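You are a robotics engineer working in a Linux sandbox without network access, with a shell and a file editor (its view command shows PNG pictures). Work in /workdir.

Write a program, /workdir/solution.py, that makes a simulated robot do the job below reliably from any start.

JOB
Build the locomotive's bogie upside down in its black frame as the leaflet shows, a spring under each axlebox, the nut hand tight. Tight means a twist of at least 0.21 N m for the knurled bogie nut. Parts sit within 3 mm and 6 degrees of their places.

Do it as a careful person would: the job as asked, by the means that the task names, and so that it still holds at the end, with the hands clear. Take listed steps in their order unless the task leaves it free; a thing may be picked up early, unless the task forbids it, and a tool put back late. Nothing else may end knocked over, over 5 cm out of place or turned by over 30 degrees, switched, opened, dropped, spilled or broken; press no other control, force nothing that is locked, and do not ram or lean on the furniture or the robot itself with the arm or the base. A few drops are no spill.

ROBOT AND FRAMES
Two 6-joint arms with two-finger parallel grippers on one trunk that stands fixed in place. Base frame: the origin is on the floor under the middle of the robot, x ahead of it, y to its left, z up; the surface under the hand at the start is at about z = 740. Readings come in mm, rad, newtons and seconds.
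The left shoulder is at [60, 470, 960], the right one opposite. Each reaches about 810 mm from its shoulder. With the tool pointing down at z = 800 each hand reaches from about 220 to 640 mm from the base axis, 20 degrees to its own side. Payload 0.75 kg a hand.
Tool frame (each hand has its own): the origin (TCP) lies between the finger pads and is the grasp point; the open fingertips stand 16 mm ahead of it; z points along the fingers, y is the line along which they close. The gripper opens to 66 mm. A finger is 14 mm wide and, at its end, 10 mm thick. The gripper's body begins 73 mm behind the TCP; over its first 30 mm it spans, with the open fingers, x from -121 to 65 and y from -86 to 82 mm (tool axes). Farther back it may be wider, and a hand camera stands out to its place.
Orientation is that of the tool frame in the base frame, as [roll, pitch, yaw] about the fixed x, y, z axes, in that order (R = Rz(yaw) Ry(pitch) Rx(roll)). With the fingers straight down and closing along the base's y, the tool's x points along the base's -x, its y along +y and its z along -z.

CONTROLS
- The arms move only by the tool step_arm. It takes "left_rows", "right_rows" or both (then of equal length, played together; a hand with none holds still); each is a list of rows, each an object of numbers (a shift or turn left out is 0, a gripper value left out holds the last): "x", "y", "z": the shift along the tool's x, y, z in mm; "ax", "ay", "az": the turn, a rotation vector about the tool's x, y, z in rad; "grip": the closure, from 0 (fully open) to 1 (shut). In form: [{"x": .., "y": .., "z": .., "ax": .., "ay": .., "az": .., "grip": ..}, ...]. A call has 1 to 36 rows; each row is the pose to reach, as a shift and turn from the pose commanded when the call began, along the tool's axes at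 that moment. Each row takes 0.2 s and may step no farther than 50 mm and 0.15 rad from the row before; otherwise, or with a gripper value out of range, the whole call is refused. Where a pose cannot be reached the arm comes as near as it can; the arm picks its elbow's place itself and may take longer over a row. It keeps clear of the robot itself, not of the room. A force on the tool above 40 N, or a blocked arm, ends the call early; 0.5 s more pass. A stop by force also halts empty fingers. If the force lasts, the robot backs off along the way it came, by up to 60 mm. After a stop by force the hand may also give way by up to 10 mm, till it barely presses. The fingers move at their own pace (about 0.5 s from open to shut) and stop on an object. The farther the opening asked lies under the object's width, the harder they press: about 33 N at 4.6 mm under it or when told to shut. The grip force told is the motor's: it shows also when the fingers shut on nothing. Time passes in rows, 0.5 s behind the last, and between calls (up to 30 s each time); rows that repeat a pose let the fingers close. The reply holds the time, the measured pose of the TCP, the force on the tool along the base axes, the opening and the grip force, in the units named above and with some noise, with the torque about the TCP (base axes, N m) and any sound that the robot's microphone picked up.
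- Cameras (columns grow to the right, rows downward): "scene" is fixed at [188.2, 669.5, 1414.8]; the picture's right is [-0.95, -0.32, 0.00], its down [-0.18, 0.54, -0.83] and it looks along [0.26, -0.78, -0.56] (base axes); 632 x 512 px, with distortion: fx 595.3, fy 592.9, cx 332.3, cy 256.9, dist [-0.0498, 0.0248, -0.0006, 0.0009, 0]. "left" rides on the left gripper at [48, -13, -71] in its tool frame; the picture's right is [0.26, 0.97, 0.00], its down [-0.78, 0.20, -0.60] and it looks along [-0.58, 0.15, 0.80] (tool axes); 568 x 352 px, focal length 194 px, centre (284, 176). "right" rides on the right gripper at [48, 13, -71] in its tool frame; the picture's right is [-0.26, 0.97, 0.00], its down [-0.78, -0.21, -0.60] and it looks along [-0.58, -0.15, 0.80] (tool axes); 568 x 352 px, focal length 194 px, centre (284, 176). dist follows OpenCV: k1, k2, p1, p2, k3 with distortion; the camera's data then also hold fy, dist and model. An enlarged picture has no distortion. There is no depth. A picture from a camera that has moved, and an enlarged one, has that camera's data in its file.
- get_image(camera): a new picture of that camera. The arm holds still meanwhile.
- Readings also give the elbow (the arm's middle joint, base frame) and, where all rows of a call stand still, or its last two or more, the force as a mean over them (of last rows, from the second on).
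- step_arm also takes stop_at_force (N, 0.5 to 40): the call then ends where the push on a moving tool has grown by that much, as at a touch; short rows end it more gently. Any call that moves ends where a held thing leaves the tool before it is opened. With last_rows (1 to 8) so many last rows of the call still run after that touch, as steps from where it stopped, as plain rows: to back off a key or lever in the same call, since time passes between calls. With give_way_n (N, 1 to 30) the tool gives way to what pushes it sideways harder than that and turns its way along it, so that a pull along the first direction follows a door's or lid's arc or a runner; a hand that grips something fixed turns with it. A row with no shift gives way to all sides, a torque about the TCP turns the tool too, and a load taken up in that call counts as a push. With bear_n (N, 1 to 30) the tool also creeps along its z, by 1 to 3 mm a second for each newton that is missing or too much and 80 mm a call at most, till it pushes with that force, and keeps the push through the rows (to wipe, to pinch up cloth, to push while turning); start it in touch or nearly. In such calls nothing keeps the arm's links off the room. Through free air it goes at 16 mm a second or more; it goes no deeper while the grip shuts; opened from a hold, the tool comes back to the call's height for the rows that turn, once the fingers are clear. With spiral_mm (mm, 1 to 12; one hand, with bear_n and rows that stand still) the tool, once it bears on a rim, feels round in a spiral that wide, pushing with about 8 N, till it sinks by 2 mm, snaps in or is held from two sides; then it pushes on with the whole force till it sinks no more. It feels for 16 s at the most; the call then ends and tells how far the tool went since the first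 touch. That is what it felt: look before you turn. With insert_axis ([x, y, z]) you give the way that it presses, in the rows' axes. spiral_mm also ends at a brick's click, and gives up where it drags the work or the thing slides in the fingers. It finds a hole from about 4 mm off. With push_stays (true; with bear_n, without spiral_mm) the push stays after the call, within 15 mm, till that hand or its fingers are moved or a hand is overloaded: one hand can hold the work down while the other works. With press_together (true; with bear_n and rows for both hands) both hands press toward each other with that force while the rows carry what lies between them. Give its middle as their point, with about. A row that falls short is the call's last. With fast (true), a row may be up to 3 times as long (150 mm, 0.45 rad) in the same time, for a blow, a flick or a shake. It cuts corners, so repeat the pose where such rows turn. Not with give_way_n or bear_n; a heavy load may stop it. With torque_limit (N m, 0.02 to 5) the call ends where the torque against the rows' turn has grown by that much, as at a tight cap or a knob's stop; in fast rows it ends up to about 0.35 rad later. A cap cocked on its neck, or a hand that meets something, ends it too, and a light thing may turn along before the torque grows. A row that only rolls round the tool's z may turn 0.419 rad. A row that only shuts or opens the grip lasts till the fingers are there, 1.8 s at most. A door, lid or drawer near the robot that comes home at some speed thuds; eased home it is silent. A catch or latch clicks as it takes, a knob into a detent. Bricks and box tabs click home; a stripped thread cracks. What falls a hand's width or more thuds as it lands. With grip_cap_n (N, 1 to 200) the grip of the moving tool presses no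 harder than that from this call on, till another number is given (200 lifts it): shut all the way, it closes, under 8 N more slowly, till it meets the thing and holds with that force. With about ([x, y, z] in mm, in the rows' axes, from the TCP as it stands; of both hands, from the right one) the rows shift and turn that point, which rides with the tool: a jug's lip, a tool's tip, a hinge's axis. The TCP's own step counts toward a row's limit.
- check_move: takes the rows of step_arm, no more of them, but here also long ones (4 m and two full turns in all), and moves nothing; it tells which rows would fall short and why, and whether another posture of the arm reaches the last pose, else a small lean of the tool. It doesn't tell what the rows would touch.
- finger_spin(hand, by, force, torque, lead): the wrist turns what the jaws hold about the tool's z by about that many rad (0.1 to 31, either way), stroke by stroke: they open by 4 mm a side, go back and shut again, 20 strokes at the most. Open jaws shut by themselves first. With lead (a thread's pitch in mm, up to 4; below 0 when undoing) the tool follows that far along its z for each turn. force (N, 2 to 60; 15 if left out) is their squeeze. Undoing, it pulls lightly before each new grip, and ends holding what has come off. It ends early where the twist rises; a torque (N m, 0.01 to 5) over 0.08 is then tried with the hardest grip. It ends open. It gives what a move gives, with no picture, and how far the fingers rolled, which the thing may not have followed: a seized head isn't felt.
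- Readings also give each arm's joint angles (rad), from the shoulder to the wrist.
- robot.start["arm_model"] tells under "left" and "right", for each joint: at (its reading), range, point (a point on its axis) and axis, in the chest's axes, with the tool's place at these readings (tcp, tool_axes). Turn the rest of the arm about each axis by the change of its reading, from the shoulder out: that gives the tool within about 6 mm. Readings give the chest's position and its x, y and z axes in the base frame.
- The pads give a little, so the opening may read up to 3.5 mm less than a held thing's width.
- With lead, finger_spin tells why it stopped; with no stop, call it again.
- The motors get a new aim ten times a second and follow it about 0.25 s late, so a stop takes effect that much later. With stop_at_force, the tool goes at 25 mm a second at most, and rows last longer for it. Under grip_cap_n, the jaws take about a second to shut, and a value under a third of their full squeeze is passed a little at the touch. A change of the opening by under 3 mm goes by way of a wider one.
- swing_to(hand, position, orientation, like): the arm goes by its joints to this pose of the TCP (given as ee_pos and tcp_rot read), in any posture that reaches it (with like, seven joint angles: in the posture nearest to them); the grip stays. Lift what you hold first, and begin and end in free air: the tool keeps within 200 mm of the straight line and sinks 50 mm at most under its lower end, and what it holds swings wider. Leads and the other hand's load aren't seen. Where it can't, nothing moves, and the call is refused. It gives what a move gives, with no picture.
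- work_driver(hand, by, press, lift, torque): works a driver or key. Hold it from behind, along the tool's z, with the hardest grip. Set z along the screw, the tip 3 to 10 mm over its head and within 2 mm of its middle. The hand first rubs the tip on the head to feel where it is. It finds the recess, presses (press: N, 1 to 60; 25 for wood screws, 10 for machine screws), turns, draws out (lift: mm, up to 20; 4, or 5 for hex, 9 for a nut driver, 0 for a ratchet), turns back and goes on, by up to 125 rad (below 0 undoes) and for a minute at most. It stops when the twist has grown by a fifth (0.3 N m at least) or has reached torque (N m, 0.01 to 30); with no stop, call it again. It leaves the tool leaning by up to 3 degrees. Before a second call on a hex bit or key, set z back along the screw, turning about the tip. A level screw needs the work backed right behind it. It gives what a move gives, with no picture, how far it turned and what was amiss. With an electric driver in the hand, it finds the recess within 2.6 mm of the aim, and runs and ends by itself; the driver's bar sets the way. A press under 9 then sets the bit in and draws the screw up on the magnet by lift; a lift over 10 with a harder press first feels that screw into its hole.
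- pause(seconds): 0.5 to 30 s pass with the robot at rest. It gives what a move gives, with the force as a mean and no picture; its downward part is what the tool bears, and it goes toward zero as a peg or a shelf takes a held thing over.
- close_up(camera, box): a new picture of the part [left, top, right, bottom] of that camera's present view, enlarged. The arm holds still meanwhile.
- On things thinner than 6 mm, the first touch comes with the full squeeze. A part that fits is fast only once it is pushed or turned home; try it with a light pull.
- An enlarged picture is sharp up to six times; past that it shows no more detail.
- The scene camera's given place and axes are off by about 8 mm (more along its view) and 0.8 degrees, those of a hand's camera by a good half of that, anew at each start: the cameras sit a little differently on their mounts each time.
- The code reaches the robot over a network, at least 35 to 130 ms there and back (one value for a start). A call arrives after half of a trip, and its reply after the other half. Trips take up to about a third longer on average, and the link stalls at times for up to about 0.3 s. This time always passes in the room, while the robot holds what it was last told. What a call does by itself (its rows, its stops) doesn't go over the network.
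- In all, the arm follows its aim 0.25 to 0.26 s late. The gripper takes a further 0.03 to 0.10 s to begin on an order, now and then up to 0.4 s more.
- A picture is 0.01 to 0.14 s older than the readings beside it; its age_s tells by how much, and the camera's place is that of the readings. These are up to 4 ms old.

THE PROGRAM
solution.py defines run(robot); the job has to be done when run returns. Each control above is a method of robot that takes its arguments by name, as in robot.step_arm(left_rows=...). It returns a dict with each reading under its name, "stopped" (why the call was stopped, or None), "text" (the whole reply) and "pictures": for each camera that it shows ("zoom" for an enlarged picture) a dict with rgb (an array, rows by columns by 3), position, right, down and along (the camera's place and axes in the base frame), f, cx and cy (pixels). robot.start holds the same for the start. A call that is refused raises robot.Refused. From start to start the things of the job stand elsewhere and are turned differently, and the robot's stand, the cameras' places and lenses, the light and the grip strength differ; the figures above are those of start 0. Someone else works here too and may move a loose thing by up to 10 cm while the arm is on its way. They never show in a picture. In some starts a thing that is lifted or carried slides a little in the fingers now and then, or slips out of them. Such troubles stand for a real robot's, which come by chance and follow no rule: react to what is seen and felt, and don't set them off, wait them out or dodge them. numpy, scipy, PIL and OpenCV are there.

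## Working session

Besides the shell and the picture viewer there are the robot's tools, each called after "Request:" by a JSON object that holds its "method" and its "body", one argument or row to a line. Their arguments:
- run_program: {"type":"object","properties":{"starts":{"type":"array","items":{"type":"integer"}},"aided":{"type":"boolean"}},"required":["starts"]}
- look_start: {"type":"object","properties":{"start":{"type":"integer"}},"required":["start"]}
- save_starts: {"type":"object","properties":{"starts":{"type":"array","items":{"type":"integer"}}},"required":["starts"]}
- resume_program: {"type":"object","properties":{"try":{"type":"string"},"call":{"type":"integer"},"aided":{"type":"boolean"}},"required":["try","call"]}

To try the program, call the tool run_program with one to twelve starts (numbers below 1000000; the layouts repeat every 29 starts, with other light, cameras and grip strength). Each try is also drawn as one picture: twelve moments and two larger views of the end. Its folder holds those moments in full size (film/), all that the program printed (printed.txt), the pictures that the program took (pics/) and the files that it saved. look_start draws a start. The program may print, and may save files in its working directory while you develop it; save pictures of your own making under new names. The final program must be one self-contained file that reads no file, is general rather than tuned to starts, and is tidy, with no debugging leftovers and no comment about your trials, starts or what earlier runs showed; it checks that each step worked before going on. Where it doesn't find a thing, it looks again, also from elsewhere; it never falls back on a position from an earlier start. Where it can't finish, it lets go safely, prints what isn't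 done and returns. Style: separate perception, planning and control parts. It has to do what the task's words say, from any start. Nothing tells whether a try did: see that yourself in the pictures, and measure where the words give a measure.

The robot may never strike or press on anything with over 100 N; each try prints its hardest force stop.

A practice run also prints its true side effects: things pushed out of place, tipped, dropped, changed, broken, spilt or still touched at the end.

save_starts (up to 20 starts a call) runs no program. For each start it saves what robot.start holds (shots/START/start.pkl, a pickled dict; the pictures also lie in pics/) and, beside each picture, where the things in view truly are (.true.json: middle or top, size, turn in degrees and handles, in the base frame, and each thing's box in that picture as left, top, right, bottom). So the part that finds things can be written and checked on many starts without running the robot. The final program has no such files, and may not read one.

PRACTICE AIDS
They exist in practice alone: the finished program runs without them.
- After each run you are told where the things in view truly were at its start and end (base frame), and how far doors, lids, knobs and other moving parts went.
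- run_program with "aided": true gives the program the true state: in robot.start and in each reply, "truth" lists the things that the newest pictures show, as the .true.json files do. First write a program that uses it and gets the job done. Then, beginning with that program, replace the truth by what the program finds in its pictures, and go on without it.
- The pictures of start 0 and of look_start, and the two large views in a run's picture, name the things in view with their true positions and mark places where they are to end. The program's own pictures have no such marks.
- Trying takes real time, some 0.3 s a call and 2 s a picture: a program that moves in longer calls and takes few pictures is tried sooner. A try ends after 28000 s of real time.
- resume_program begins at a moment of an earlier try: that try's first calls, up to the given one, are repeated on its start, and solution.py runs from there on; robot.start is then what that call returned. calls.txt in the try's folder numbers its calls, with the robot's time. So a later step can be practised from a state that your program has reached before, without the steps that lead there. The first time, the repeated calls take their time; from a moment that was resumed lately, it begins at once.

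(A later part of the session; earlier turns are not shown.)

```bash
cd /workdir && cat src/i_job.py
```

```text
# ======================================================================================
# Control: the job
# ======================================================================================

NUT_PITCH, NUT_TORQUE = 1.25, 0.3
FEELING_ROUND = [(0, 0), (0, 0), (1.5, 0), (-1.5, 0), (0, 1.5), (0, -1.5)]


class Job(Bench):
    """Builds the bogie step by step, looking before and after each."""

    def __init__(self, robot):
        super().__init__(robot)
        self.seats, self.planner = seats_in_order(), None

    def build(self):
        if self.planner is None:  # DEV
            self.get_to_know()
            self.planner = Planner(self.stock, self.left, self.right)
        for seat in self.seats:
            if seat.part:  # DEV
                continue  # DEV
            self.fill(seat)
            checkpoint(self)  # DEV

    def fill(self, seat):
        for _ in range(16):
            try:
                self.work_on(seat)
            except Trouble as trouble:
                log("TROUBLE", trouble)  # DEV
                self.recover()
            if seat.part:
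                return
        raise Trouble(f"the {seat.kind.name} could not be fitted")

    def work_on(self, seat):
        """Make one move that brings a part to the seat or nearer to it."""
        move = self.choose(seat)
        if self.pick_up(move):
            if move.seat:
                self.insert(move)
            else:
                self.put_down(move)

    def choose(self, seat):
        stock = self.stock
        if FRAME in stock.missing() or not any(part.kind is seat.kind for part in stock.loose()):
            self.search(lambda: {FRAME, seat.kind} & set(stock.missing()), None)
        if FRAME in stock.missing():
            raise Trouble("the frame was not found")
        parts = sorted((part for part in stock.loose() if part.kind is seat.kind),
                       key=lambda part: norm(part.middle - self.right.chain.shoulder) + 100 * len(part.failed_picks))
        for way in (lambda part: self.planner.plan(part, seat)[0], lambda part: self.planner.unblocking(part, seat)):
            for part in parts:
                move = way(part)
                if move:
                    log("PLAN", move.part.kind.name, move.arm.side, "seat" if move.seat else "table", move.start[:3, 3], move.goal[:3, 3], "cost %.2f" % move.cost, "lean", np.degrees(lean_of(np.array([move.pick, move.goal @ move.grasp]))), move.width, move.opening, move.release, inverse(move.grasp)[:3, 3], "t", move.arm.reply["time_s"], "cpu", cpu())  # DEV
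                    return move
        raise Trouble(f"no {seat.kind.name} can be reached")

    # ---- taking ----

    def lose(self, part):
        """Forget the part's place, and search for it from there."""
        log("LOST", part.kind.name, part.middle)  # DEV
        self.stock.parts.remove(part)
        self.search(lambda: part.kind in self.stock.missing(), part.middle)

    def sight(self, arm, part):
        """Look at the part from where the hand is; tells whether it is there."""
        view = arm.look(part.surroundings)
        fit = self.stock.refit(part, view)
        log("  sight", fit.score, fit.flat, fit.pose[:3, 3], fit.pose[:3, 3] - part.middle, truth_near(part, self))  # DEV
        seen = fit.score > SURE[part.kind] - 0.07
        if seen:
            part.pose = fit.pose
        return seen

    def pick_up(self, move):
        """Take the part as planned; tells whether that could be done."""
        arm, part, kind = move.arm, move.part, move.part.kind
        arm.open_to(min(OPENING, move.opening + 12))
        self.travel(arm, arm.chain.within_reach(hover_over(kind, move.pick)))
        if not self.sight(arm, part):
            if not (self.face([arm], part.middle, 170, without=part) and self.sight(arm, part)):
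                self.lose(part)
                return False
            self.travel(arm, arm.chain.within_reach(hover_over(kind, move.pick)))
        if not self.planner.adapt(move):
            return False
        arm.open_to(move.opening)
        arm.follow([arm.chain.within_reach(tool) for tool in
                    line(arm.tool, backed(move.pick, APPROACH)) + line(backed(move.pick, APPROACH), backed(move.pick, 9))])
        above = arm.ease(move.pick[:3, 3], aside=0.9, stride=5.0)
        arm.open_to(0)
        log("  grip", above, arm.gap, move.width, difference(arm.tool, move.pick) * np.r_[1, 1, 1, 57, 57, 57])  # DEV
        if not arm.holds(move.width):
            part.failed_picks.append(move.pick)
            arm.open_to(move.opening)
            arm.go_straight(backed(arm.tool, APPROACH))
            return False
        off = inverse(move.start) @ arm.tool
        move.grasp = shifted(move.grasp, (off[:3, 3] - move.grasp[:3, 3]) @ move.grasp[:3, [0, 2]] @ move.grasp[:3, [0, 2]].T)
        self.move = move
        arm.bear(kind.weight)
        if kind in LARGE:
            arm.heave(9)
        arm.go_straight(raised(arm.tool, 12), 40)
        return True

    def check_hold(self, move):
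        """Look at the part in the hand and note how it is held."""
        arm, part = move.arm, move.part
        self.feel_hold(move)
        view = arm.look(part.box)
        fit = fit_held(part.kind, view, move.grasp)
        log("  held", fit.score, fit.count, difference(inverse(view.tool) @ fit.pose, inverse(move.grasp)) * np.r_[1, 1, 1, 57, 57, 57], truth_held(part, self, view, fit))  # DEV
        note_fit(view, part.kind, fit)  # DEV
        if fit.score > 0.4:
            part.pose, move.grasp = fit.pose, inverse(fit.pose) @ view.tool
        return view

    def let_go(self, move):
        arm = move.arm
        arm.bear(0.0)
        move.part.pose, self.move = arm.tool @ inverse(move.grasp), None
        arm.open_to(move.release)

    def put_down(self, move):
        arm, part = move.arm, move.part
        self.travel(arm, raised(move.goal @ move.grasp, 25))
        self.check_hold(move)
        goal = move.goal @ move.grasp
        goal = raised(goal, max(0.0, 0.8 - self.stock.room().height(goal[None], move.release)[0]))
        arm.go_straight(raised(goal, 9))
        arm.ease(goal[:3, 3], aside=3.0, above=0.7, stride=4.5)
        self.let_go(move)
        part.pose, part.failed_picks = levelled(part.kind, part.pose), []
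        part.pose = raised(part.pose, -self.stock.ground.float_of(*part.body))
        arm.go_straight(raised(backed(arm.tool, 10), 14), 50)

    # ---- fitting ----

    def sight_frame(self, arm, *zoomed):
        """Look at the frame from where the hand is; tells whether it is there."""
        view = arm.look()
        fit = self.stock.refit_frame([view, *zoomed])
        log("  frame", fit.score, fit.count, difference(fit.pose, self.stock.frame.pose) * np.r_[1, 1, 1, 57, 57, 57], "z", fit.pose[2, 3])  # DEV
        note_fit(view, FRAME, fit)  # DEV
        seen = fit.score > SURE[FRAME] - 0.12 and fit.count > 200
        if seen:
            self.stock.move_frame(fit.pose)
        return seen

    def find_frame(self, arm):
        """Look for the frame from higher up, and then from other sides."""
        stock, eyes = self.stock, []
        self.travel(arm, arm.chain.within_reach(raised(arm.tool, TABLE + 240 - arm.tool[2, 3])))
        for _ in range(4):
            view = arm.look()
            fit = stock.hunt_frame(view)
            log("  hunt", fit.score, fit.count, difference(fit.pose, stock.frame.pose) * np.r_[1, 1, 1, 57, 57, 57])  # DEV
            note_fit(view, FRAME, fit)  # DEV
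            if fit.score > SURE[FRAME] and fit.count > 300:
                return stock.move_frame(fit.pose)
            eyes.append(view.eye)
            self.face([arm], stock.frame.middle, 330, shunned=eyes)
        raise Trouble("the frame was not found")

    def reach_frame(self, move):
        """Bring the part high over its seat; if the frame has moved much, plan the placing anew."""
        arm, stock, before = move.arm, self.stock, self.stock.frame.pose
        in_frame = inverse(before) @ move.goal
        self.travel(arm, arm.chain.within_reach(raised(move.goal @ move.grasp, move.seat.clear + 34 - move.seat.drop)))
        if not self.sight_frame(arm):
            self.find_frame(arm)
        if norm(difference(stock.frame.pose, before) * (1, 1, 1, 100, 100, 100)) > 15:
            anew = self.planner.into_frame(move.part, move.start, move.seat, held=move)
            if not anew:
                raise Trouble(f"the {move.part.kind.name} needs another grasp")
            in_frame, move.release = inverse(stock.frame.pose) @ anew.goal, anew.release
        return raised(in_frame, -move.seat.drop)

    def line_up(self, move, in_frame):
        """Hold the part over its seat, by the pictures; returns the tool's pose with the part seated."""
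        arm, seat = move.arm, move.seat
        for _ in range(5):
            hover = arm.chain.within_reach(raised(self.stock.frame.pose @ in_frame @ move.grasp, seat.clear + 9))
            if norm(difference(hover, arm.tool)[:2]) > 12:
                self.travel(arm, hover)
            else:
                arm.go_straight(hover)
            if not self.sight_frame(arm, self.check_hold(move)):
                self.find_frame(arm)
                continue
            goal = self.stock.frame.pose @ in_frame @ move.grasp
            off = difference(raised(goal, seat.clear + 9), arm.tool)
            if norm(off[:3]) < 4.5 and norm(off[3:]) < rad(1.8):
                return goal
        raise Trouble(f"the {move.part.kind.name} could not be lined up")

    def lower(self, arm, goal, seat):
        """Take the part down to its seat; tells whether nothing barred the way."""
        point = goal[:3, 3]
        if arm.tool[2, 3] - point[2] > seat.entry + 16:
            arm.go_straight(raised(goal, seat.entry + 11), 40)
        arm.ease(point + (seat.entry + 3) * EZ, aside=0.5, above=1.5)
        height = max(seat.entry - 5.5, seat.drop)
        if arm.ease(point + height * EZ, aside=2.0, above=1.2, stride=4.5) > 2.5:
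            return False
        while height > seat.drop + 8:
            height -= 7
            arm.go_straight(raised(goal, height), GENTLE, trust=0.2)
            if arm.tool[2, 3] - point[2] > height + 4.5:
                return False
        return arm.ease(point + (seat.drop + 0.3) * EZ, aside=2.5, stride=4.5) < 2.8

    def insert(self, move):
        arm, part, seat = move.arm, move.part, move.seat
        in_frame = self.reach_frame(move)
        for x, y in FEELING_ROUND:
            goal = shifted(self.line_up(move, in_frame), self.stock.frame.pose[:3, :3] @ (x, y, 0))
            if part.kind is NUT:
                return self.screw_on(move, goal)
            if self.lower(arm, goal, seat):
                break
            log("  BARRED", arm.tool[2, 3] - goal[2, 3])  # DEV
            arm.go_straight(raised(arm.tool, goal[2, 3] + seat.clear + 9 - arm.tool[2, 3]), 40)
        else:
            raise Trouble(f"the {part.kind.name} does not go in")
        self.let_go(move)
        arm.go_straight(raised(arm.tool, seat.clear + 12), 50)
        seat.part, part.seat = part, seat
        self.stock.move_frame(self.stock.frame.pose)
        self.inspect(arm, seat)

    def inspect(self, arm, seat):
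        """Look whether the part sits in its seat; if not, it counts as loose again."""
        part, stock = seat.part, self.stock
        arm.open_to(45)
        self.face([arm], part.middle, 150 if part.kind in SMALL else 200, without=part)
        self.sight_frame(arm)
        view = arm.look(part.box).screened(stock.room(part).bodies)
        fit = fit_edges(part.kind.shape, part.pose, [view], spread(3, 0.1), (10, 7, 5, 3, 3, 2))
        off = difference(inverse(stock.frame.pose) @ aligned(part.kind, fit.pose, part.pose), seat.pose)
        log("  SEATED", part.kind.name, fit.score, fit.count, off * np.r_[1, 1, 1, 57, 57, 57], truth_near(part, self))  # DEV
        note_fit(view, part.kind, fit)  # DEV

    def screw_on(self, move, goal):
        arm, seat = move.arm, move.seat
        point = goal[:3, 3]
        arm.ease(point + (seat.entry + 3) * EZ, aside=0.5, above=1.5)
        log("  nut at", arm.ease(point + (seat.entry - 6) * EZ, aside=2.0, stride=3.0) + seat.entry - 6)  # DEV
        checkpoint(self, "nut")  # DEV
        for _ in range(6):
            arm.take(self.robot.finger_spin(hand=arm.side, by=31, lead=NUT_PITCH, torque=NUT_TORQUE))
            log("  spin", arm.tool[:3, 3] - point, arm.reply["stopped"], {k: v for k, v in arm.reply.items() if not k.startswith(("left", "right", "chest", "text", "truth"))})  # DEV
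            if arm.reply["stopped"]:
                break
        arm.lose_aim()
        self.let_go(move)
        arm.go_straight(raised(arm.tool, 30), 50)
        seat.part, move.part.seat = move.part, seat
        self.stock.move_frame(self.stock.frame.pose)
        self.inspect(arm, seat)

    # ---- when things go wrong ----

    def recover(self):
        """Get the hand free after trouble: put down what it holds, or search for what it has lost."""
        move = self.move
        if move and move.arm.holds(move.width):
            move.arm.go_straight(raised(move.arm.tool, 25), 40)
            aside = self.planner.setting_aside(move)
            if aside:
                self.move = aside
                return self.put_down(aside)
        self.move = None
        for arm in (self.left, self.right):
            if arm.tool[2, 3] < TABLE + 150:
                arm.open_to(arm.gap + 8)
                arm.go_straight(raised(backed(arm.tool, 10), 20), 50)
        if move:
            move.part.pose = move.arm.tool @ inverse(move.grasp)
            self.lose(move.part)


def run(robot):
    job = Job(robot)
    try:
        job.build()
    except Trouble as trouble:
        print("Not done:", trouble)
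        return  # DEV
    for arm in (job.right, job.left):
        job.park(arm)
```

```bash
cd /workdir && cat src/e_kin.py src/h_eyes.py
```

```text
# ======================================================================================
# Planning: the arm's kinematics
# ======================================================================================

UPPER_ARM, FOREARM, HAND, OPENING = vec(60.0, 0.0, 300.0), 300.0, 199.7, 66.0
CRANK = math.atan2(UPPER_ARM[0], UPPER_ARM[2])
JOINT_LOW = vec(-2.9, -1.55, 0.50, -2.4, 0.28, -2.9)
JOINT_HIGH = vec(2.9, 1.19, 2.75, 2.4, 2.12, 2.9)


def pointing(yaw=0.0, lean=0.0, bearing=0.0):
    """Tool axes with the fingers down, turned by yaw, their tips swung out by lean toward bearing."""
    return turn(lean * vec(math.sin(bearing), -math.cos(bearing), 0)) @ rot_z(yaw) @ np.diag([-1.0, 1.0, -1.0])


class Chain:
    """The six joints of one arm, from the shoulder out."""

    def __init__(self, shoulder):
        self.shoulder = np.asarray(shoulder, float)

    def tool(self, q):
        upper = rot_z(q[0]) @ rot_y(q[1])
        fore = upper @ rot_y(q[2])
        hand = fore @ rot_z(q[3]) @ rot_y(q[4]) @ rot_z(q[5])
        return pose(self.shoulder + upper @ UPPER_ARM + FOREARM * fore[:, 2] + HAND * hand[:, 2], hand)

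    def rates(self, q):
        """How the tool's position changes with each joint, as [axis, joint]."""
        here = self.tool(q)[:3, 3]
        return np.array([self.tool(q + 1e-4 * axis)[:3, 3] - here for axis in np.eye(6)]).T / 1e-4

    def joints(self, tools):
        """The elbow-up joint angles for one tool pose or a stack of them."""
        x, y, z = np.moveaxis(tools[..., :3, 3] - HAND * tools[..., :3, 2] - self.shoulder, -1, 0)
        upper = norm(UPPER_ARM)
        bend = np.arccos(np.clip((x * x + y * y + z * z - upper ** 2 - FOREARM ** 2) / (2 * upper * FOREARM), -1, 1))
        waist = np.arctan2(y, x)
        rise = np.arctan2(np.hypot(x, y), z) - np.arctan2(FOREARM * np.sin(bend), upper + FOREARM * np.cos(bend))
        cw, sw, cp, sp = np.cos(waist), np.sin(waist), np.cos(rise + bend), np.sin(rise + bend)
        fore = np.stack([np.stack(axis, -1) for axis in ((cw * cp, sw * cp, -sp), (-sw, cw, 0 * sw),
                                                         (cw * sp, sw * sp, cp))], -2)
        m = fore @ tools[..., :3, :3]
        return np.stack([waist, rise - CRANK, bend + CRANK, np.arctan2(m[..., 1, 2], m[..., 0, 2]),
                         np.arccos(np.clip(m[..., 2, 2], -1, 1)), np.arctan2(m[..., 2, 1], -m[..., 2, 0])], -1)

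    def slack(self, tools):
        """How far the joints stay from their limits (below zero: out of reach)."""
        q = self.joints(tools)
        return np.minimum(q - JOINT_LOW, JOINT_HIGH - q).min(-1)

    def bearing(self, point):
        return math.atan2(point[1] - self.shoulder[1], point[0] - self.shoulder[0])

    def within_reach(self, tool):
        """The pose drawn in toward the shoulder as far as the elbow needs."""
        inward = -rot_z(self.bearing(tool[:3, 3]))[:, 0]
        for _ in range(60):
            if self.joints(tool)[2] > JOINT_LOW[2]:
                break
            tool = shifted(tool, 2 * inward)
        return tool

    def sweep(self, a, b):
        """Tool poses from a to b with all joints turning evenly, never sagging under the line."""
        qa, qb = self.joints(a), self.joints(b)
        count = 1 + int(max(norm(b[:3, 3] - a[:3, 3]) / 12, np.abs(qb - qa).max() / 0.06))
        tools = []
        for share in np.arange(1, count + 1) / count:
            tool = self.tool(qa + share * (qb - qa))
            level = shifted(tool, EZ * (a[2, 3] + share * (b[2, 3] - a[2, 3]) - tool[2, 3]))
            tools.append(level if self.slack(level) > -0.05 else tool)
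        return tools


def leverage(q):
    """How much a stretched elbow magnifies the joints' friction in the force that is read."""
    return 1 / np.sin(np.clip(q[..., 2] - CRANK, 0.2, HALF / 2))


def false_force(q, weight):
    """The force (N) that friction may show in a slow move through free air."""
    pitch, swivel, bend = q[..., 1] + q[..., 2], q[..., 3], q[..., 4]
    beyond_elbow = (FOREARM + HAND * np.cos(bend)) * np.sin(pitch) + HAND * np.sin(bend) * np.cos(swivel) * np.cos(pitch)
    return 3 + (4.5 + 0.45 * weight + 0.027 * beyond_elbow) * leverage(q)


def line(a, b, step=6.0):
    """Poses along the straight way from a to b."""
    way = difference(b, a)
    count = 1 + int(max(norm(way[:3]) / step, norm(way[3:]) / 0.05))
    return [nudged(a, way * k / count) for k in range(1, count + 1)]

# ======================================================================================
# Control: getting to know the hands and the table
# ======================================================================================

def varied(arm, tools, count):
    """So many of the poses, as unlike in their joints as can be, in an order that is quick to visit."""
    joints = arm.chain.joints(np.array(tools)) * vec(2, 3, 2, 2, 2, 0.8)
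    chosen = [int(np.argmin(np.linalg.norm(joints - np.median(joints, 0), axis=1)))]
    while len(chosen) < min(count, len(tools)):
        chosen.append(int(np.linalg.norm(joints[:, None] - joints[chosen], axis=2).min(1).argmax()))
    return [tools[index] for index in sorted(chosen, key=lambda index: joints[index, 5])]


def parking(arm):
    return pose((320, arm.chain.shoulder[1], 1020), pointing())


VIEWING_LEANS = [(0, 0)] + [(lean, aside) for lean in (12, 24, 36, 46) for aside in (-60, -30, 0, 30, 60)] + [
    (12, aside) for aside in (120, 180, 240)]


class Bench:
    """The two arms and what they know of the table."""

    def __init__(self, robot):
        self.robot = robot
        self.left, self.right = Arm(robot, "left"), Arm(robot, "right")
        self.calibration = Calibration([self.left, self.right])
        self.overviews, self.stock, self.move = [], None, None

    def soar(self, arm, goal):
        """Go to a pose high above everything on the table."""
        arm.follow(arm.chain.sweep(arm.tool, goal), BRISK)

    def park(self, arm):
        if self.stock:
            self.cross(arm, parking(arm))
        else:
            self.soar(arm, parking(arm))

    def find_board(self, arm):
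        side = np.sign(arm.chain.shoulder[1])
        for x, y, z, yaw, lean in ((330, 70, 1040, 0, 15), (330, 180, 1080, -35, 25), (380, 20, 1000, -20, 0)):
            self.soar(arm, pose((x, side * y, z), pointing(side * rad(yaw), rad(lean), side * rad(yaw))))
            view = arm.look()
            guess = spot_board(view)
            fit = fit_board(view, guess.pose, rough=True)
            log("board", arm.side, guess.score, fit.score, fit.count, fit.pose[:3, 3])  # DEV
            if guess.score > 0.3 and fit.score > 0.5 and fit.count > 170:
                return view, fit
        raise Trouble("the parts board was not found")

    def calibrate(self, arm):
        """Look at the board from many postures, and at the fingertips."""
        calibration = self.calibration
        view, fit = self.find_board(arm)
        calibration.add(arm, view, fit, "board")
        calibration.solve()
        centre = flat_pose(*calibration.things["board"])[:3, 3]
        tools = [arm.facing(centre, pointing(rad(yaw), rad(lean), arm.chain.bearing(centre) + rad(aside)), distance)
                 for yaw in range(0, 360, 30) for lean in (0, 15, 30, 42) for aside in (-35, 0, 35)
                 for distance in (270, 340)]
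        tools = [tool for tool in tools if arm.chain.slack(tool) > 0.03 and tool[2, 3] > TABLE + 165
                 and 290 < tool[0, 3] < centre[0] + 40 and abs(arm.chain.joints(tool)[5]) < 2.3]
        seen_fingers = False
        for index, tool in enumerate(varied(arm, tools, 8)):
            self.soar(arm, tool)
            view = arm.look()
            self.overviews.append((arm, view))
            fit = fit_board(view, flat_pose(*calibration.things["board"]), rough=True)
            log("  view", fit.score, fit.count, view.joints)  # DEV
            if fit.score > 0.5 and fit.count > 120:
                calibration.add(arm, view, fit, "board")
            if index > 1 and not seen_fingers:
                views = [arm.look(apply(arm.tool, (PAD_X, side * 36, 12)), 4) for side in (1, -1)]
                fit = fit_fingers(views)
                log("  fingers", fit.score)  # DEV
                seen_fingers = fit.score > 0.8
                if seen_fingers:
                    calibration.add(arm, views[0], fit)
            misfits = calibration.solve()
        log(misfits, calibration.values * np.r_[[57.3] * 6, 1, 1, 1, [57.3] * 3], calibration.things)  # DEV

    def get_to_know(self):
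        """Calibrate both arms, map the table and find the parts."""
        for arm, other in ((self.left, self.right), (self.right, self.left)):
            self.park(other)
            self.calibrate(arm)
        for arm, view in self.overviews:
            arm.orient(view)
        views, self.overviews = [view for _, view in reversed(self.overviews)], []
        self.stock = Stock(Ground(flat_pose(*self.calibration.things["board"]), views))
        for view in views:
            self.stock.add_large(view.screened([]))
        self.stock.triangulate(views)
        self.search(self.stock.missing, None)

    # ---- getting about ----

    def cross(self, arm, goal):
        """Take the hand, and what it holds, over everything to the goal; after a stop, once more and slowly."""
        move = self.move if self.move and self.move.arm is arm else None
        room = self.stock.room(move and move.part)
        load = move and apply(inverse(move.grasp), move.part.kind.shape.vertices)
        try:
            arm.follow(room.route(arm.chain, arm.tool, goal, arm.gap, load), CARRYING if move else BRISK)
        except Stopped:
            if move:
                self.feel_hold(move)
            arm.go_straight(raised(arm.tool, 35), GENTLE)
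            arm.follow(room.route(arm.chain, arm.tool, goal, arm.gap, load), STEADY)
        if move:
            self.feel_hold(move)

    def feel_hold(self, move):
        """Note where the carried part now is, provided that the fingers still hold it."""
        move.part.pose = move.arm.tool @ inverse(move.grasp)
        if not move.arm.holds(move.width):
            raise Trouble(f"the {move.part.kind.name} has left the fingers")

    def travel(self, arm, goal):
        """Cross to the goal when the other hand has made way."""
        other = self.left if arm is self.right else self.right
        if norm(other.tool[:3, 3] - parking(other)[:3, 3]) > 30:
            self.park(other)
        self.cross(arm, goal)

    def viewpoint(self, arm, target, distance, without=None, shunned=(), upright=0.0):
        """A tool pose with a steep, free view of the target, if any, and not from the shunned places."""
        room, outward = self.stock.room(without, self.move and self.move.part), arm.chain.bearing(target)
        tools = np.array([arm.facing(target, pointing(rad(yaw), rad(lean), outward + rad(aside)), distance)
                          for yaw in range(0, 360, 20) for lean, aside in VIEWING_LEANS])
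        costs = posture_cost(arm.chain, tools)
        tools, costs = tools[np.isfinite(costs)], costs[np.isfinite(costs)]
        if not len(tools):
            return None
        cameras = tools @ arm.mount
        sights = unit(cameras[:, :3, 3] - target)
        rays = (target + circle(4, 4))[:, None, None] + sights[:, None] * np.arange(6, 150, 3)[:, None]
        costs = 0.1 * costs + np.arccos(sights[:, 2]) + 2 * (rays[..., 2] < at(room.tops, rays)).any(2).mean(0)
        costs += upright * np.abs(cameras[:, 0, 0]) + 0.1 * np.abs(arm.chain.joints(tools) - arm.read).max(1)
        for eye in shunned:
            costs += np.maximum(1 - np.linalg.norm(sights - unit(eye - target), axis=1) / 0.45, 0)
        costs += np.where(room.lack(tools, arm.gap) < 0, 0, np.inf)
        return tools[costs.argmin()] if np.isfinite(costs.min()) else None

    def face(self, arms, target, distance, **wishes):
        """Bring the first of the arms that can see the target to where it does."""
        for arm, farther in itertools.product(arms, (0, 50, 110)):
            tool = self.viewpoint(arm, target, distance + farther, **wishes)
            if tool is not None:
                self.travel(arm, tool)
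                return arm
        return None

    def arms_for(self, point):
        return sorted((self.left, self.right), key=lambda arm: norm(point - arm.chain.shoulder) + 90 * (arm is self.left))

    # ---- searching ----

    def scan(self, arms, target, distance, shunned):
        """Look over a stretch of the table for the parts that are missing."""
        stock = self.stock
        arm = self.face(arms, target, distance, shunned=shunned, upright=0.5)
        if arm:
            if arm.gap > 25:
                arm.open_to(14)
            if set(stock.missing()) & set(LARGE):
                stock.add_large(arm.look())
            view = arm.look(target + distance / 330 * corners((-95, -140, 0), (95, 140, 0)))
            shunned.append(view.eye)
            for kind in stock.missing():
                for spot in stock.spots(kind, view) if kind in SMALL else ():
                    if kind in stock.missing():
                        fit = recognise(kind, arm.look(spot + corners((-25, -25, 0), (25, 25, 0))), spot, stock.ground, stock.bodies())
                        log("  spot", kind.name, spot, fit.score, fit.pose[:3, 3])  # DEV
                        stock.note(kind, fit)

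    def clear_up_doubts(self):
        """Look from near by at the spots that may be missing parts."""
        stock, checked = self.stock, []
        doubts, stock.doubts = sorted(stock.doubts, key=lambda doubt: -doubt.margin), []
        for doubt in doubts:
            known = [part.middle for part in stock.parts + [other for other in checked if other.kind is doubt.kind]]
            if doubt.kind in stock.missing() and all(norm(doubt.middle - point) > 11 for point in known) and len(checked) < 6:
                checked.append(doubt)
                arm = self.face(self.arms_for(doubt.middle), doubt.middle, 170)
                if arm:
                    fit = stock.refit(doubt, arm.look(doubt.surroundings))
                    log("  doubt", doubt.kind.name, doubt.middle, doubt.score, fit.score)  # DEV
                    stock.note(doubt.kind, fit)
        stock.doubts = []

    def search(self, wanted, near):
        """Scan about the point, if one is given, and then the whole table twice, while wanted() holds."""
        board = self.stock.ground.board
        rounds = [[(apply(board, (x * way, y, 5)), 330) for y, way in rows for x in columns] for rows, columns in (
            (((-50, 1), (-290, -1), (190, 1)), (-130, 0, 130)), (((250, -1), (70, 1), (-170, -1), (-390, 1)), (-170, -60, 60, 160)))]
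        if near is not None:
            near = vec(*near[:2], TABLE + 5)
            rounds = [[(near, 300)], [(near + shift, 330) for shift in circle(1, 4) * (110, 130, 0)]] + [
                sorted(stations, key=lambda station: norm(station[0] - near)) for stations in rounds]
        shunned = []
        for index, stations in enumerate(rounds):
            earlier = list(shunned)
            for target, distance in stations:
                if wanted():
                    seen_from = list(earlier) * (index > 0)
                    self.scan(self.arms_for(target), target, distance, seen_from)
                    shunned += seen_from[-1:]
            self.clear_up_doubts()
        log("stock", [(part.kind.name, part.middle, round(part.score, 2)) for part in self.stock.loose()], [k.name for k in self.stock.missing()])  # DEV
```

```bash
cd /workdir && cat src/f_task.py
```

```text
# ======================================================================================
# Planning: how to take a part, and where to put it
# ======================================================================================

def contacts(a, b, across=(0 * EX,)):
    return np.vstack([np.linspace(a, b, 11) + shift for shift in across])


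def holds_of(kind):
    """The ways to pinch the kind: middle, closing axis, width, where the pads touch it (from the
    middle), the share of that to be covered, the depths in the hand to try, and a cost."""
    end_ring = circle(1.0, 12)
    if kind is SPRING:
        return [(0 * EZ, EY, 11.7, contacts(-6.5 * EZ, 6.5 * EZ), 0.6, (10, 11.5, 13, 14, 15), 0),
                (0 * EZ, EZ, 14.0, 5 * end_ring, 0.6, (10, 12, 14), 0.3)]
    if kind is AXLEBOX:
        upright = (-10 * EZ, 10 * EZ)
        return [(0 * EZ, EY, 18.6, contacts(*upright, (-5 * EX, 0 * EX, 5 * EX)), 0.5, (8, 11, 14, 17), 0),
                (0 * EZ, EX, 30.0, contacts(*upright, (-8 * EY, 8 * EY)), 0.25, (7, 10, 13, 16), 0.3)] + [
                (0 * EZ, side * EZ, 22.0, contacts(-8 * EY, 8 * EY, (-7 * EX, 7 * EX)), 0.3, (9, 12), 1.5) for side in (1, -1)]
    if kind is WASHER:
        return [(0 * EZ, EY, 22.6, contacts(-1.5 * EZ, 1.5 * EZ), 0.9, (11, 12.3, 13.6, 14.6), 0)]
    if kind is NUT:
        return [(3 * EZ, EY, 27.8, contacts(-5.5 * EZ, 5.5 * EZ), 0.85, (5, 8, 10, 12, 14), 0)] + [
            (0 * EZ, side * EZ, 18.0, 7 * end_ring, 0.5, (6, 9, 12), 0.3) for side in (1, -1)]
    if kind is WHEEL_SET:
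        return [(z * EZ, EY, 13.0, contacts(-4 * EZ, 4 * EZ), 0.6, (6,), 0.06 * abs(z)) for z in (0, 7)] + [
            (vec(31, 0, 47.5), side * EZ, 11.0, contacts(-4 * EX, 4 * EX), 0.6, (2,), 3.0) for side in (1, -1)]
    if kind is KEEP_PLATE:
        return [(y * EY, EX, 44.0, contacts(-3.5 * EZ, 3.5 * EZ), 0.9, (8, 10.5, 13), 0.04 * abs(y)) for y in (0, 8, -8)] + [
            (vec(x, 30, -2.3), side * EY, 12.0, contacts(-4 * EX, 4 * EX), 0.6, (9, 12), 1 + 0.02 * abs(x))
            for x in (-45, -35, 35, 45) for side in (1, -1)]
    return [(30 * EY + 42 * EZ + x * EX, side * EY, 11.8, contacts(-4 * EZ, 4 * EZ), 0.6, (4,), 0)
            for x in (-20, 20) for side in (1, -1)]


@functools.lru_cache(maxsize=None)
def grasps_of(kind):
    """All grasps of the kind: the tool's poses in the part's axes, the widths and the costs."""
    tools, widths, costs = [], [], []
    for middle, closing, width, touched, wanted, depths, cost in holds_of(kind):
        first = unit(np.cross(closing, EX if abs(closing[0]) < 0.5 else EY))
        for angle in np.radians(np.arange(0, 360, 7.5)):
            along = turn(angle * closing) @ first
            axes = np.c_[np.cross(closing, along), closing, along]
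            for aside, depth in itertools.product((0, 2.5, -2.5) if kind in SMALL else (0,), depths):
                x, _, z = (touched @ axes + (aside, 0, depth)).T
                covered = np.clip(np.minimum(7 - np.abs(x), TIP - z) / 4, 0, 1).mean() / wanted
                if covered > 0.2:
                    tools.append(pose(middle - axes @ (aside, 0, depth), axes))
                    widths.append(width)
                    costs.append(cost + 0.06 * abs(aside) + 0.01 * depth + 3 * max(0.0, 1 - covered) ** 2)
    tools = (kind.twins[:, None] @ np.array(tools)).reshape(-1, 4, 4)
    distinct = np.unique(tools[:, :3].reshape(-1, 12).round(2) + 0.0, axis=0, return_index=True)[1]
    return tools[distinct], np.take(widths, distinct, mode="wrap"), np.take(costs, distinct, mode="wrap")


def squared(kind, place):
    """The same pose, a round part being spun so that its y axis lies level."""
    if len(kind.twins) == len(TWOFOLD):
        return place
    axis = place[:3, 2]
    level = unit(np.cross(axis, EZ if abs(axis[2]) < 0.999 else EX))
    return pose(place[:3, 3], np.c_[np.cross(level, axis), level, axis])


def aligned(kind, place, like):
    """The same pose, as the twin that is turned least from the other pose."""
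    twins = place @ kind.twins
    place = twins[np.einsum("nij,ij->n", twins[:, :3, :3], like[:3, :3]).argmax()]
    if len(kind.twins) == len(TWOFOLD):
        return place
    return pose(place[:3, 3], swing(like[:3, 2], place[:3, 2]) @ like[:3, :3])


def stances(kind, rest):
    """The part's orientations in that rest, but for turns about the vertical."""
    turned = pose(rotation=kind.lying(kind.rests[rest][0], 0)) @ kind.twins
    return turned[np.unique(turned[:, 2, :3].round(3) + 0.0, axis=0, return_index=True)[1]]


def lean_of(tools):
    return np.arccos(np.clip(-tools[..., 2, 2], -1, 1))


def posture_cost(chain, tools, weight=0.0):
    """Prefers an upright hand, joints clear of their limits and an elbow that is well bent."""
    q = chain.joints(tools)
    slack = np.minimum(q - JOINT_LOW, JOINT_HIGH - q).min(-1)
    wrist = tools[..., :2, 3] - HAND * tools[..., :2, 2]
    possible = (slack > 0.02) & (np.linalg.norm(wrist, axis=-1) > 235) & (wrist[..., 0] > 190)
    cost = 1.5 * lean_of(tools) ** 2 + 3 * np.maximum(0.15 - slack, 0) + 0.02 * np.abs(q[..., 5]) + 0.15 * q[..., 3] ** 2
    return np.where(possible, cost + (0.4 + 0.2 * weight) * (np.maximum(false_force(q, weight) - 23, 0) / 6) ** 2, np.inf)


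def crowding(clearance):
    return np.where(clearance > 1.0, 6 / np.maximum(clearance, 1.0) ** 2 - 6 / FAR ** 2, np.inf)


def cheapest(costs, count):
    """The indices of the lowest finite costs."""
    order = np.argsort(costs)[:count]
    return order[np.isfinite(costs[order])]


class Seat:
    """A place in the frame: a part's pose there, and how far above it the part first meets the frame
    (clear) and first has to be in line (entry), and is let go (drop)."""

    def __init__(self, kind, position, clear, entry, drop=0.0):
        self.kind, self.position, self.clear, self.entry, self.drop = kind, vec(*position), clear, entry, drop
        self.yaws = {WHEEL_SET: (90, 270), WASHER: range(0, 360, 45), NUT: range(0, 360, 45)}.get(kind, (0, 180))
        self.pose = pose(position, kind.lying(kind.rests[0][0], rad(self.yaws[0])))
        self.part = None


def seats_in_order():
    return ([Seat(SPRING, (x, y, 21), 38, 7) for x, y in SLOTS] + [Seat(AXLEBOX, (x, y, 39), 24, 24) for x, y in SLOTS]
            + [Seat(WHEEL_SET, (x, 0, 43.6), 48, 12) for x in (60, -60)]
            + [Seat(KEEP_PLATE, (0, 0, 56), 31, 26), Seat(WASHER, (0, 0, 62), 18, 18, 4.5), Seat(NUT, (0, 0, 73), 14, 14, 10)])


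class Move:
    """One pick and place: the tool's pose in the part's axes, and the part's pose where it is let go."""

    def __init__(self, arm, part, start, grasp, width, openings, goal, seat, cost):
        self.arm, self.part, self.start, self.grasp, self.width = arm, part, start, grasp, width
        self.opening, self.release = openings
        self.goal, self.seat, self.cost = goal, seat, cost

    @property
    def pick(self):
        return self.start @ self.grasp


APPROACH, MOST_LEAN = 18.0, rad(53)


def hover_over(kind, tools):
    return raised(backed(tools, APPROACH), 24 if kind in SMALL else 50)


class Planner:
    """Chooses arm, grasp and placing for the parts, with a stop on the way where one move won't do."""

    STOP_COST, GOOD_COST = 1.2, 2.2

    def __init__(self, stock, left, right):
        self.stock, self.left, self.right = stock, left, right

    def picks(self, arm, part, start, room):
        """The grasps that the arm reaches above the ground, with their widths and first costs."""
        grasps, widths, costs = grasps_of(part.kind)
        down = grasps[:, :3, 2] @ start[2, :3] < -math.cos(MOST_LEAN)
        grasps, widths, costs = grasps[down], widths[down], costs[down]
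        height = room.height(start @ grasps, widths + 8)
        costs = costs + posture_cost(arm.chain, start @ grasps, part.kind.weight) + 0.2 * np.maximum(3 - height, 0)
        for failed in part.failed_picks:
            costs = costs + 1.5 * (np.einsum("nij,ij->n", (start @ grasps)[:, :3, :3], failed[:3, :3]) > 2.9)
        keep = np.isfinite(costs) & (height > 0.4)
        return grasps[keep], widths[keep], costs[keep]

    def taking(self, arm, kind, tools, widths, room, others):
        """The cost of what stands near each pick, and the opening that leaves most room."""
        openings = np.minimum(widths[:, None] + 2 * vec(7, 4, 2.3), OPENING)
        clear = np.array([room.clearance(tools, gaps, FINGER_SKIN) for gaps in openings.T])
        opening = openings[np.arange(len(tools)), (clear + 0.05 * openings.T).argmax(0)]
        clear, hover = clear.max(0), hover_over(kind, tools)
        good = np.flatnonzero(clear > 1.0)
        if len(good):
            way = [(room, tools, opening, BODY_SKIN), (room, backed(tools, APPROACH / 2), opening, FINGER_SKIN),
                   (room, backed(tools, APPROACH), opening, slice(None)), (others, raised(tools, 12), widths, FINGER_SKIN)]
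            clear[good] = np.min([clear[good]] + [space.clearance(poses[good], gaps[good], skin) for space, poses, gaps, skin in way], 0)
        reached = arm.chain.slack(np.array([hover, raised(tools, 25)])).min(0) > -0.08
        return np.where(reached, crowding(clear), np.inf), opening

    def leaving(self, arm, tools, widths, room, rise):
        """The cost of what stands near each placing, and the opening to let go with."""
        openings = np.minimum(widths[:, None] + 2 * vec(4.5, 2.5), OPENING)
        clear = np.array([room.clearance(tools, gaps, FINGER_SKIN) for gaps in openings.T])
        choice = (clear[0] < np.minimum(clear[1], 3.0)).astype(int)
        clear = clear[choice, np.arange(len(tools))]
        good = np.flatnonzero(clear > 1.0)
        if len(good):
            clear[good] = np.min([clear[good]] + [room.clearance(tools[good], widths[good])], 0)
        reached = arm.chain.slack(raised(tools, rise)) > 0
        return np.where(reached, crowding(clear) + 0.3 * choice, np.inf), openings[np.arange(len(tools)), choice]

    def settings(self, kind, grasps, widths, rest, seat):
        """The ways to set the grasped part down about the origin: the grasp's index, the part's pose, a cost."""
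        ways = stances(kind, rest)
        index, way = np.nonzero(lean_of(ways @ grasps[:, None]) < MOST_LEAN + rad(20))
        places, costs = ways[way], np.zeros(len(index))
        if not len(index):
            return index, places, costs
        if kind.rests[rest][1] == 0:
            closing = (places @ grasps[index])[:, :2, 1]
            places[:, :3, :3] = Rotation.from_euler("z", np.arctan2(*closing.T)[:, None]).as_matrix() @ places[:, :3, :3]
        tools = places @ grasps[index]
        if seat:
            keep = lean_of(tools) < rad(40)
            if kind is NUT:
                keep = (lean_of(tools) < rad(1)) & (np.linalg.norm(tools[:, :2, 3], axis=1) < 0.5)
            return index[keep], raised(places[keep], seat.drop), 2 * lean_of(tools[keep]) ** 2
        steep = np.flatnonzero((lean_of(tools) > rad(25)) & (np.abs(tools[:, 2, 1]) < 0.05) & (kind in SMALL))
        hinges = unit(np.cross(tools[steep, :3, 2], -EZ))
        for tilt in (rad(10), rad(20)) if len(steep) else ():
            tipped = places[steep]
            tipped[:, :3, :3] = Rotation.from_rotvec(tilt * hinges).as_matrix() @ tipped[:, :3, :3]
            index, places = np.r_[index, index[steep]], np.concatenate([places, tipped])
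            costs = np.r_[costs, np.full(len(steep), 12 * tilt ** 2)]
        places = raised(places, -(places[:, 2, :3] @ kind.shape.vertices.T).min(1))
        tools = places @ grasps[index]
        lowest = (hand_points(tools, widths[index] + 9, OUTERMOST)[..., 2] - 2 * SKIN_ROOM[OUTERMOST]).min(1)
        drop = np.maximum(1.0 - lowest, 0)
        keep = (drop < 5) & (lean_of(tools) < MOST_LEAN)
        return index[keep], raised(places, drop)[keep], (costs + 0.4 * drop)[keep]

    def best_move(self, arm, part, start, rest, sites, site_costs, seat=None, held=None, ignoring=None):
        """The cheapest move of the part from the start onto one of the sites (level poses), or None.

        Reach is reckoned for all pairs of grasp and site; the room around them only for the most
        promising ones. With held (a move under way), the grasp is given.
        """
        kind, start = part.kind, squared(part.kind, start)
        others = self.stock.room(part, ignoring)
        room = others.with_body(kind.shape, start)
        grasps, widths, costs = (held.grasp[None], vec(held.width), vec(0)) if held else self.picks(arm, part, start, room)
        index, places, extra = self.settings(kind, grasps, widths, rest, seat)
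        if not len(index) or not len(sites):
            return None
        _, samples, alike = np.unique((places @ grasps[index])[:, :3].reshape(-1, 12).round(1) + 0.0, True, True, axis=0)
        tools, alike = sites @ (places @ grasps[index])[samples, None], alike.ravel()
        placing = posture_cost(arm.chain, tools, kind.weight) + site_costs
        rise = seat.clear + 8 - seat.drop if seat else 25
        opening, release = np.full(len(grasps), held.opening if held else np.nan), np.full(placing.shape, np.nan)
        for effort in itertools.count():
            picking, unseen = costs[index] + extra, np.isnan(opening[index])
            hoped, checked = picking + placing.min(1)[alike], np.where(np.isnan(release), np.inf, placing)
            known = np.where(unseen, np.inf, picking + checked.min(1)[alike])
            if known.min() <= hoped.min() + 0.05 * effort or effort > 40:
                break
            if unseen[hoped.argmin()]:
                batch = np.unique(index[cheapest(np.where(unseen, hoped, np.inf), 60 + 12 * effort)])
                more, opening[batch] = self.taking(arm, kind, start @ grasps[batch], widths[batch], room, others)
                costs[batch] += more
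            else:
                lead = np.full(len(samples), np.inf)
                np.minimum.at(lead, alike[~unseen], picking[~unseen])
                batch = cheapest(np.where(np.isnan(release), lead[:, None] + placing, np.inf).ravel(), 60 + 12 * effort)
                batch = np.unravel_index(batch, placing.shape)
                more, release[batch] = self.leaving(arm, tools[batch], widths[index[samples[batch[0]]]], others, rise)
                placing[batch] += more
        row = known.argmin()
        if np.isinf(known[row]):
            return None
        chosen, site = index[row], checked[alike[row]].argmin()
        return Move(arm, part, start, grasps[chosen], widths[chosen], (opening[chosen], release[alike[row], site]),
                    sites[site] @ places[row], seat, known[row] - 0.8 * site_costs[site])

    def into_frame(self, part, start, seat, **options):
        sites = np.array([self.stock.frame.pose @ pose(seat.position, rot_z(rad(yaw))) for yaw in seat.yaws])
        return self.best_move(self.right, part, start, 0, sites, np.zeros(len(sites)), seat, **options)

    def free_sites(self, arm, part, rest, away_from=None):
        """Bare level places where the arm may leave the part for the right hand, and their costs."""
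        kind, room, spots = part.kind, self.stock.room(part), GRID[4::8, 4::8].reshape(-1, 2)
        reach = {a: np.linalg.norm(spots - a.chain.shoulder[:2], axis=1) for a in (arm, self.right)}
        costs = (np.maximum(reach[self.right] - 555, 0) / 50) ** 2 + (np.maximum(reach[arm] - 570, 0) / 90) ** 2
        costs += np.linalg.norm(spots - part.middle[:2], axis=1) / 500 + 30 / (at(room.ground.room, spots) + 1)
        costs += np.maximum(330 - np.minimum(np.linalg.norm(spots, axis=1), reach[self.right]), 0) / 40
        costs += 5 * np.maximum(1 - np.linalg.norm(spots - self.stock.frame.middle[:2], axis=1) / (150 + kind.shape.radius), 0)
        if away_from is not None:
            costs += 8 * (np.linalg.norm(spots - away_from[:2], axis=1) < 100 + kind.shape.radius)
        usable = (costs < 12) & (at(room.free, spots) > 14)
        spots, costs = np.c_[spots[usable], room.ground.level(spots[usable])], costs[usable]
        outline = apply(stances(kind, rest)[0], skin_of(kind.shape.low, kind.shape.high, 14))
        turns = np.array([rot_z(rad(yaw)) for yaw in range(0, 360, 15)])
        free = at(room.free, spots[:, None, None] + outline @ turns.transpose(0, 2, 1)).min(2)
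        costs = costs[:, None] + np.where(free > 7, 12 / np.maximum(free, 1), np.inf)
        sites, site_costs = [], []
        while len(sites) < 110 and np.isfinite(costs).any():
            best = costs.min(1).argmin()
            for yaw in np.flatnonzero(np.isfinite(costs[best])):
                sites.append(pose(spots[best], turns[yaw]))
                site_costs.append(costs[best, yaw])
            costs[np.linalg.norm(spots - spots[best], axis=1) < 45] = np.inf
        return np.array(sites), np.array(site_costs)

    def onto_table(self, part, start, rest, ignoring=None, away_from=None):
        """For each arm that can, its best move of the part to a free place, where it is to lie in that rest."""
        for arm in (self.right, self.left):
            if norm(start[:2, 3] - arm.chain.shoulder[:2]) < 790:
                move = self.best_move(arm, part, start, rest, *self.free_sites(arm, part, rest, away_from), ignoring=ignoring)
                if move:
                    yield move

    def plan(self, part, seat, start=None, stops=2, ignoring=None):
        """The first move of the cheapest way into the seat with so many stops at most, and that way's cost."""
        start = part.pose if start is None else start
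        best = self.into_frame(part, start, seat, ignoring=ignoring)
        best, cost = (best, best.cost) if best else (None, np.inf)
        lies = part.kind.rest_of(start)[0]
        rests = [(0, 0)] * (stops > 0) + [(rest, 1) for rest in {lies, 1 if lies else 0} if stops > 1]
        for rest, more_stops in rests:
            if cost > self.GOOD_COST + 7 * more_stops:
                for move in self.onto_table(part, start, rest, ignoring):
                    if move.cost + self.STOP_COST < cost:
                        onward = self.plan(part, seat, levelled(part.kind, move.goal), more_stops, ignoring)[1]
                        if move.cost + self.STOP_COST + onward < cost:
                            best, cost = move, move.cost + self.STOP_COST + onward
        return best, cost

    def unblocking(self, part, seat):
        """A move that takes away a thing that keeps the hand from the part, or None."""
        near = [other for other in self.stock.loose() if other is not part and norm(other.middle - part.middle) < 200]
        for other in sorted(near, key=lambda other: norm(other.middle - part.middle) - other.kind.shape.radius)[:4]:
            if self.plan(part, seat, ignoring=other)[0]:
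                moves = list(self.onto_table(other, other.pose, other.kind.rest_of(other.pose)[0], away_from=part.middle))
                if moves:
                    return min(moves, key=lambda move: move.cost)
        return None

    def adapt(self, move):
        """Keep the move's grasp for the part as now seen; tells whether that is still a good one."""
        part = move.part
        start = aligned(part.kind, part.pose, move.start)
        change, move.start = difference(start, move.start), start
        if norm(change[:3]) > 25 or norm(change[3:]) > rad(25):
            return False
        others = self.stock.room(part)
        room, pick, widths = others.with_body(part.kind.shape, start), move.pick[None], vec(move.width)
        cost, opening = self.taking(move.arm, part.kind, pick, widths, room, others)
        move.opening, height = opening[0], room.height(pick, opening)[0]
        log("  adapt", change * np.r_[1, 1, 1, 57, 57, 57], cost, height)  # DEV
        return np.isfinite(cost[0]) and height > -0.5 and move.arm.chain.slack(move.pick) > 0

    def setting_aside(self, held):
        """A move that puts what the hand holds on a free place, or None."""
        part = held.part
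        for rest in range(len(part.kind.rests)):
            move = self.best_move(held.arm, part, held.start, rest, *self.free_sites(held.arm, part, rest), held=held)
            if move:
                return move
        return None
```

```bash
cd /workdir && cat dev/devlib.py; cat /tmp/k2.py; cat dev/lg.py; cat dev/build.py
```

```text
import pickle, time, os, sys
np.set_printoptions(precision=2, suppress=True, linewidth=250)
TAG, STATE = [""], dict(n=0, calls=0, truth=[], fits=0)
cpu = lambda: round(time.process_time(), 1)
def log(*a):
    a = [round(float(x), 2) if isinstance(x, (float, np.floating)) else x for x in a]
    with open("log.txt", "a") as f: print(*a, file=f)
def keep_view(view, picture):
    STATE["n"] += 1; view.n = STATE["n"]
    with open("views.pks", "ab") as f:
        pickle.dump(dict(n=view.n, picture={**picture, "rgb": cv2.imencode(".png", picture["rgb"])[1]}, camera=view.camera, tool=view.tool, joints=view.joints, gap=view.gap, side=view.side), f)
    log("    view", view.n, "f %.0f" % view.f)
def note_lag(arm, aim, moved, trust, way):
    with open("lags.pks", "ab") as f: pickle.dump((arm.side, STATE["calls"], arm.read.copy(), aim, moved, arm.heading.copy(), arm.load, trust, len(way), arm.reply[arm.side + "_force"]), f)
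def note_fit(view, kind, fit):
    with open("fits.pks", "ab") as f: pickle.dump((view.n, kind.name, fit.pose, fit.score, [(getattr(s, "label", None), p) for s, p, _ in view.screens]), f)
for _k in LARGE + SMALL: _k.shape.label = _k.name
NAMES = {'bogie frame': 'frame', 'bogie spring': 'spring', 'bronze axlebox': 'axlebox', 'wheel set': 'wheel set', 'keep plate': 'keep plate', 'thick washer': 'washer', 'knurled bogie nut': 'nut'}
def truth_near(part, job):
    T = STATE["truth"]
    if "board" not in STATE: return ""
    M = job.stock.ground.board @ inverse(flat_pose(*STATE["board"][:2], 0))
    c = [(apply(M, t["centre"]), t) for t in T if NAMES.get(t["name"]) == part.kind.name]
    if not c: return ""
    p, t = min(c, key=lambda e: norm(e[0] - part.middle))
    out = "true %s tilt %s" % (p, t["tilt"])
    F = [t for t in T if t["name"] == "bogie frame"]
    if part.seat and F: out += " in frame %s" % apply(inverse(flat_pose(*F[0]["centre"][:2], rad(F[0]["yaw"]))), t["centre"])
    return out
def truth_held(part, job, view, fit):
    if "board" not in STATE: return ""
    M = job.stock.ground.board @ inverse(flat_pose(*STATE["board"][:2], 0))
    c = [(apply(M, t["centre"]), t) for t in STATE["truth"] if NAMES.get(t["name"]) == part.kind.name]
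    if not c: return ""
    p, t = min(c, key=lambda e: norm(e[0] - part.middle))
    return "true-fit %s tilt %s/%.0f" % ((p - fit.pose[:3, 3]) @ view.tool[:3, :3], t["tilt"], np.degrees(part.kind.rest_of(fit.pose)[2]))
class _P(pickle.Pickler):
    def persistent_id(self, o):
        if isinstance(o, Kind): return ("kind", o.name)
        if isinstance(o, Spy): return ("robot", 0)
        if type(o) is type and o.__name__ in ("Job", "Arm", "Chain", "Stock", "Ground", "Part", "Seat", "Move", "Planner", "Calibration") : return ("class", o.__name__)
def load_job(path, robot=None):
    class U(pickle.Unpickler):
        def persistent_load(self, pid):
            return robot if pid[0] == "robot" else globals()[pid[1]] if pid[0] == "class" else [k for k in LARGE + SMALL if k.name == pid[1]][0]
    import gzip
    return U(gzip.open(path, "rb")).load()
def checkpoint(job, tag=""):
    import gzip
    with gzip.open("job_%04d%s.pk" % (STATE["calls"], tag), "wb", compresslevel=1) as f: _P(f).dump(job)
class Spy:
    def __init__(self, robot): self.robot, self.start, self.Refused = robot, robot.start, robot.Refused; self.note(robot.start)
    def note(self, r):
        if r.get("truth"):
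            STATE["truth"] = r["truth"]
            for t in r["truth"]:
                if t["name"] == "bogie parts board": STATE["board"] = t["centre"]
        r.pop("truth", None)
    def __getattr__(self, name):
        def call(**k):
            STATE["calls"] += 1
            r = getattr(self.robot, name)(**k); self.note(r)
            odd = {key: r[key] for key in r if not key.startswith(("left_", "right_", "chest")) and key not in ("text", "stopped", "time_s", "pictures", "taken") and "joints allow" not in key and "times; it" not in key}
            if odd or r["stopped"]: log("  !!", STATE["calls"], name, r["stopped"], {k: v for k, v in odd.items() if "stopped in" not in k and "stops so far" not in k})
            return r
        return call
RESUME = None  #R
def resumed(robot):
    spy = Spy(robot)
    if RESUME: job = load_job(RESUME, spy); STATE["calls"] = int(os.path.basename(RESUME)[4:8])
    else: job = Job(spy)
    for a in (job.left, job.right):
        if not hasattr(a, "load"): a.load = 0.0; a.sag -= DROOP * a.chain.rates(a.read)[2]
    job.robot = job.left.robot = job.right.robot = spy
    return job
exec(open('/workdir/dev/env.py').read())
import sys
C={'right':Chain((60,-470,960)),'left':Chain((60,470,960))}
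for side,call,q,aim,moved,h,load,trust,n,F in stream(rundir(sys.argv[1])+'/lags.pks'):
    if int(sys.argv[2])<=call<=int(sys.argv[3]): print(call,n,C[side].tool(q)[:3,3],'lag',((aim-q)*1000).round(),'h',h.astype(int),load,F)
"""lg.py RUN_START regex [from_regex] [count] : filtered, compacted log"""
import sys,re,glob
d=sorted(glob.glob('/workdir/runs/%s'%sys.argv[1].replace('_','_start')))[0]
L=[l.rstrip() for l in open(d+'/log.txt') if 'joints allow' not in l and "'taken'" not in l and 'times; it' not in l]
if len(sys.argv)>3 and sys.argv[3]:
    a=sys.argv[3].split('#'); hits=[i for i,l in enumerate(L) if re.search(a[0],l)]; L=L[hits[int(a[1]) if len(a)>1 else 0]:]
n=0; last=None
for l in L:
    if re.search(sys.argv[2],l):
        l=re.sub(r'(\d+\.\d)\d+(?=[\s\]])',lambda m:m.group(0) if abs(float(m.group(0)))<1 else m.group(1),l); l=re.sub(r'(?<=\S) +',' ',l).replace('[ ','[').replace(' ]',']').replace('array','')
        if l!=last: print(l[:300]); n+=1
        last=l
        if n>=(int(sys.argv[4]) if len(sys.argv)>4 else 60): break
"""python3 dev/build.py [final | EXPERIMENT.py]"""
import glob,sys,re
arg=sys.argv[1] if len(sys.argv)>1 else None
text=''.join(open(f).read()+'\n' for f in sorted(glob.glob('/workdir/src/*.py')))
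if arg=='final':
    text=''.join(l for l in text.splitlines(True) if not l.rstrip().endswith('# DEV'))
    text=re.sub(r'\n{4,}','\n\n\n',text).rstrip()+'\n'
else:
    text=text.replace('job = Job(robot)','job = resumed(robot)')
    text+=open('/workdir/dev/devlib.py').read()
    for arg in sys.argv[1:]:
        if arg.endswith('.pk'): text=text.replace('RESUME = None  #R','RESUME = %r'%glob.glob('/workdir/runs/'+arg.replace('_','_start',1))[0])
        else: text+='\n'+open(arg).read()
compile(text,'solution.py','exec')
open('/workdir/solution.py','w').write(text); print(len(text.splitlines()),'lines')
```

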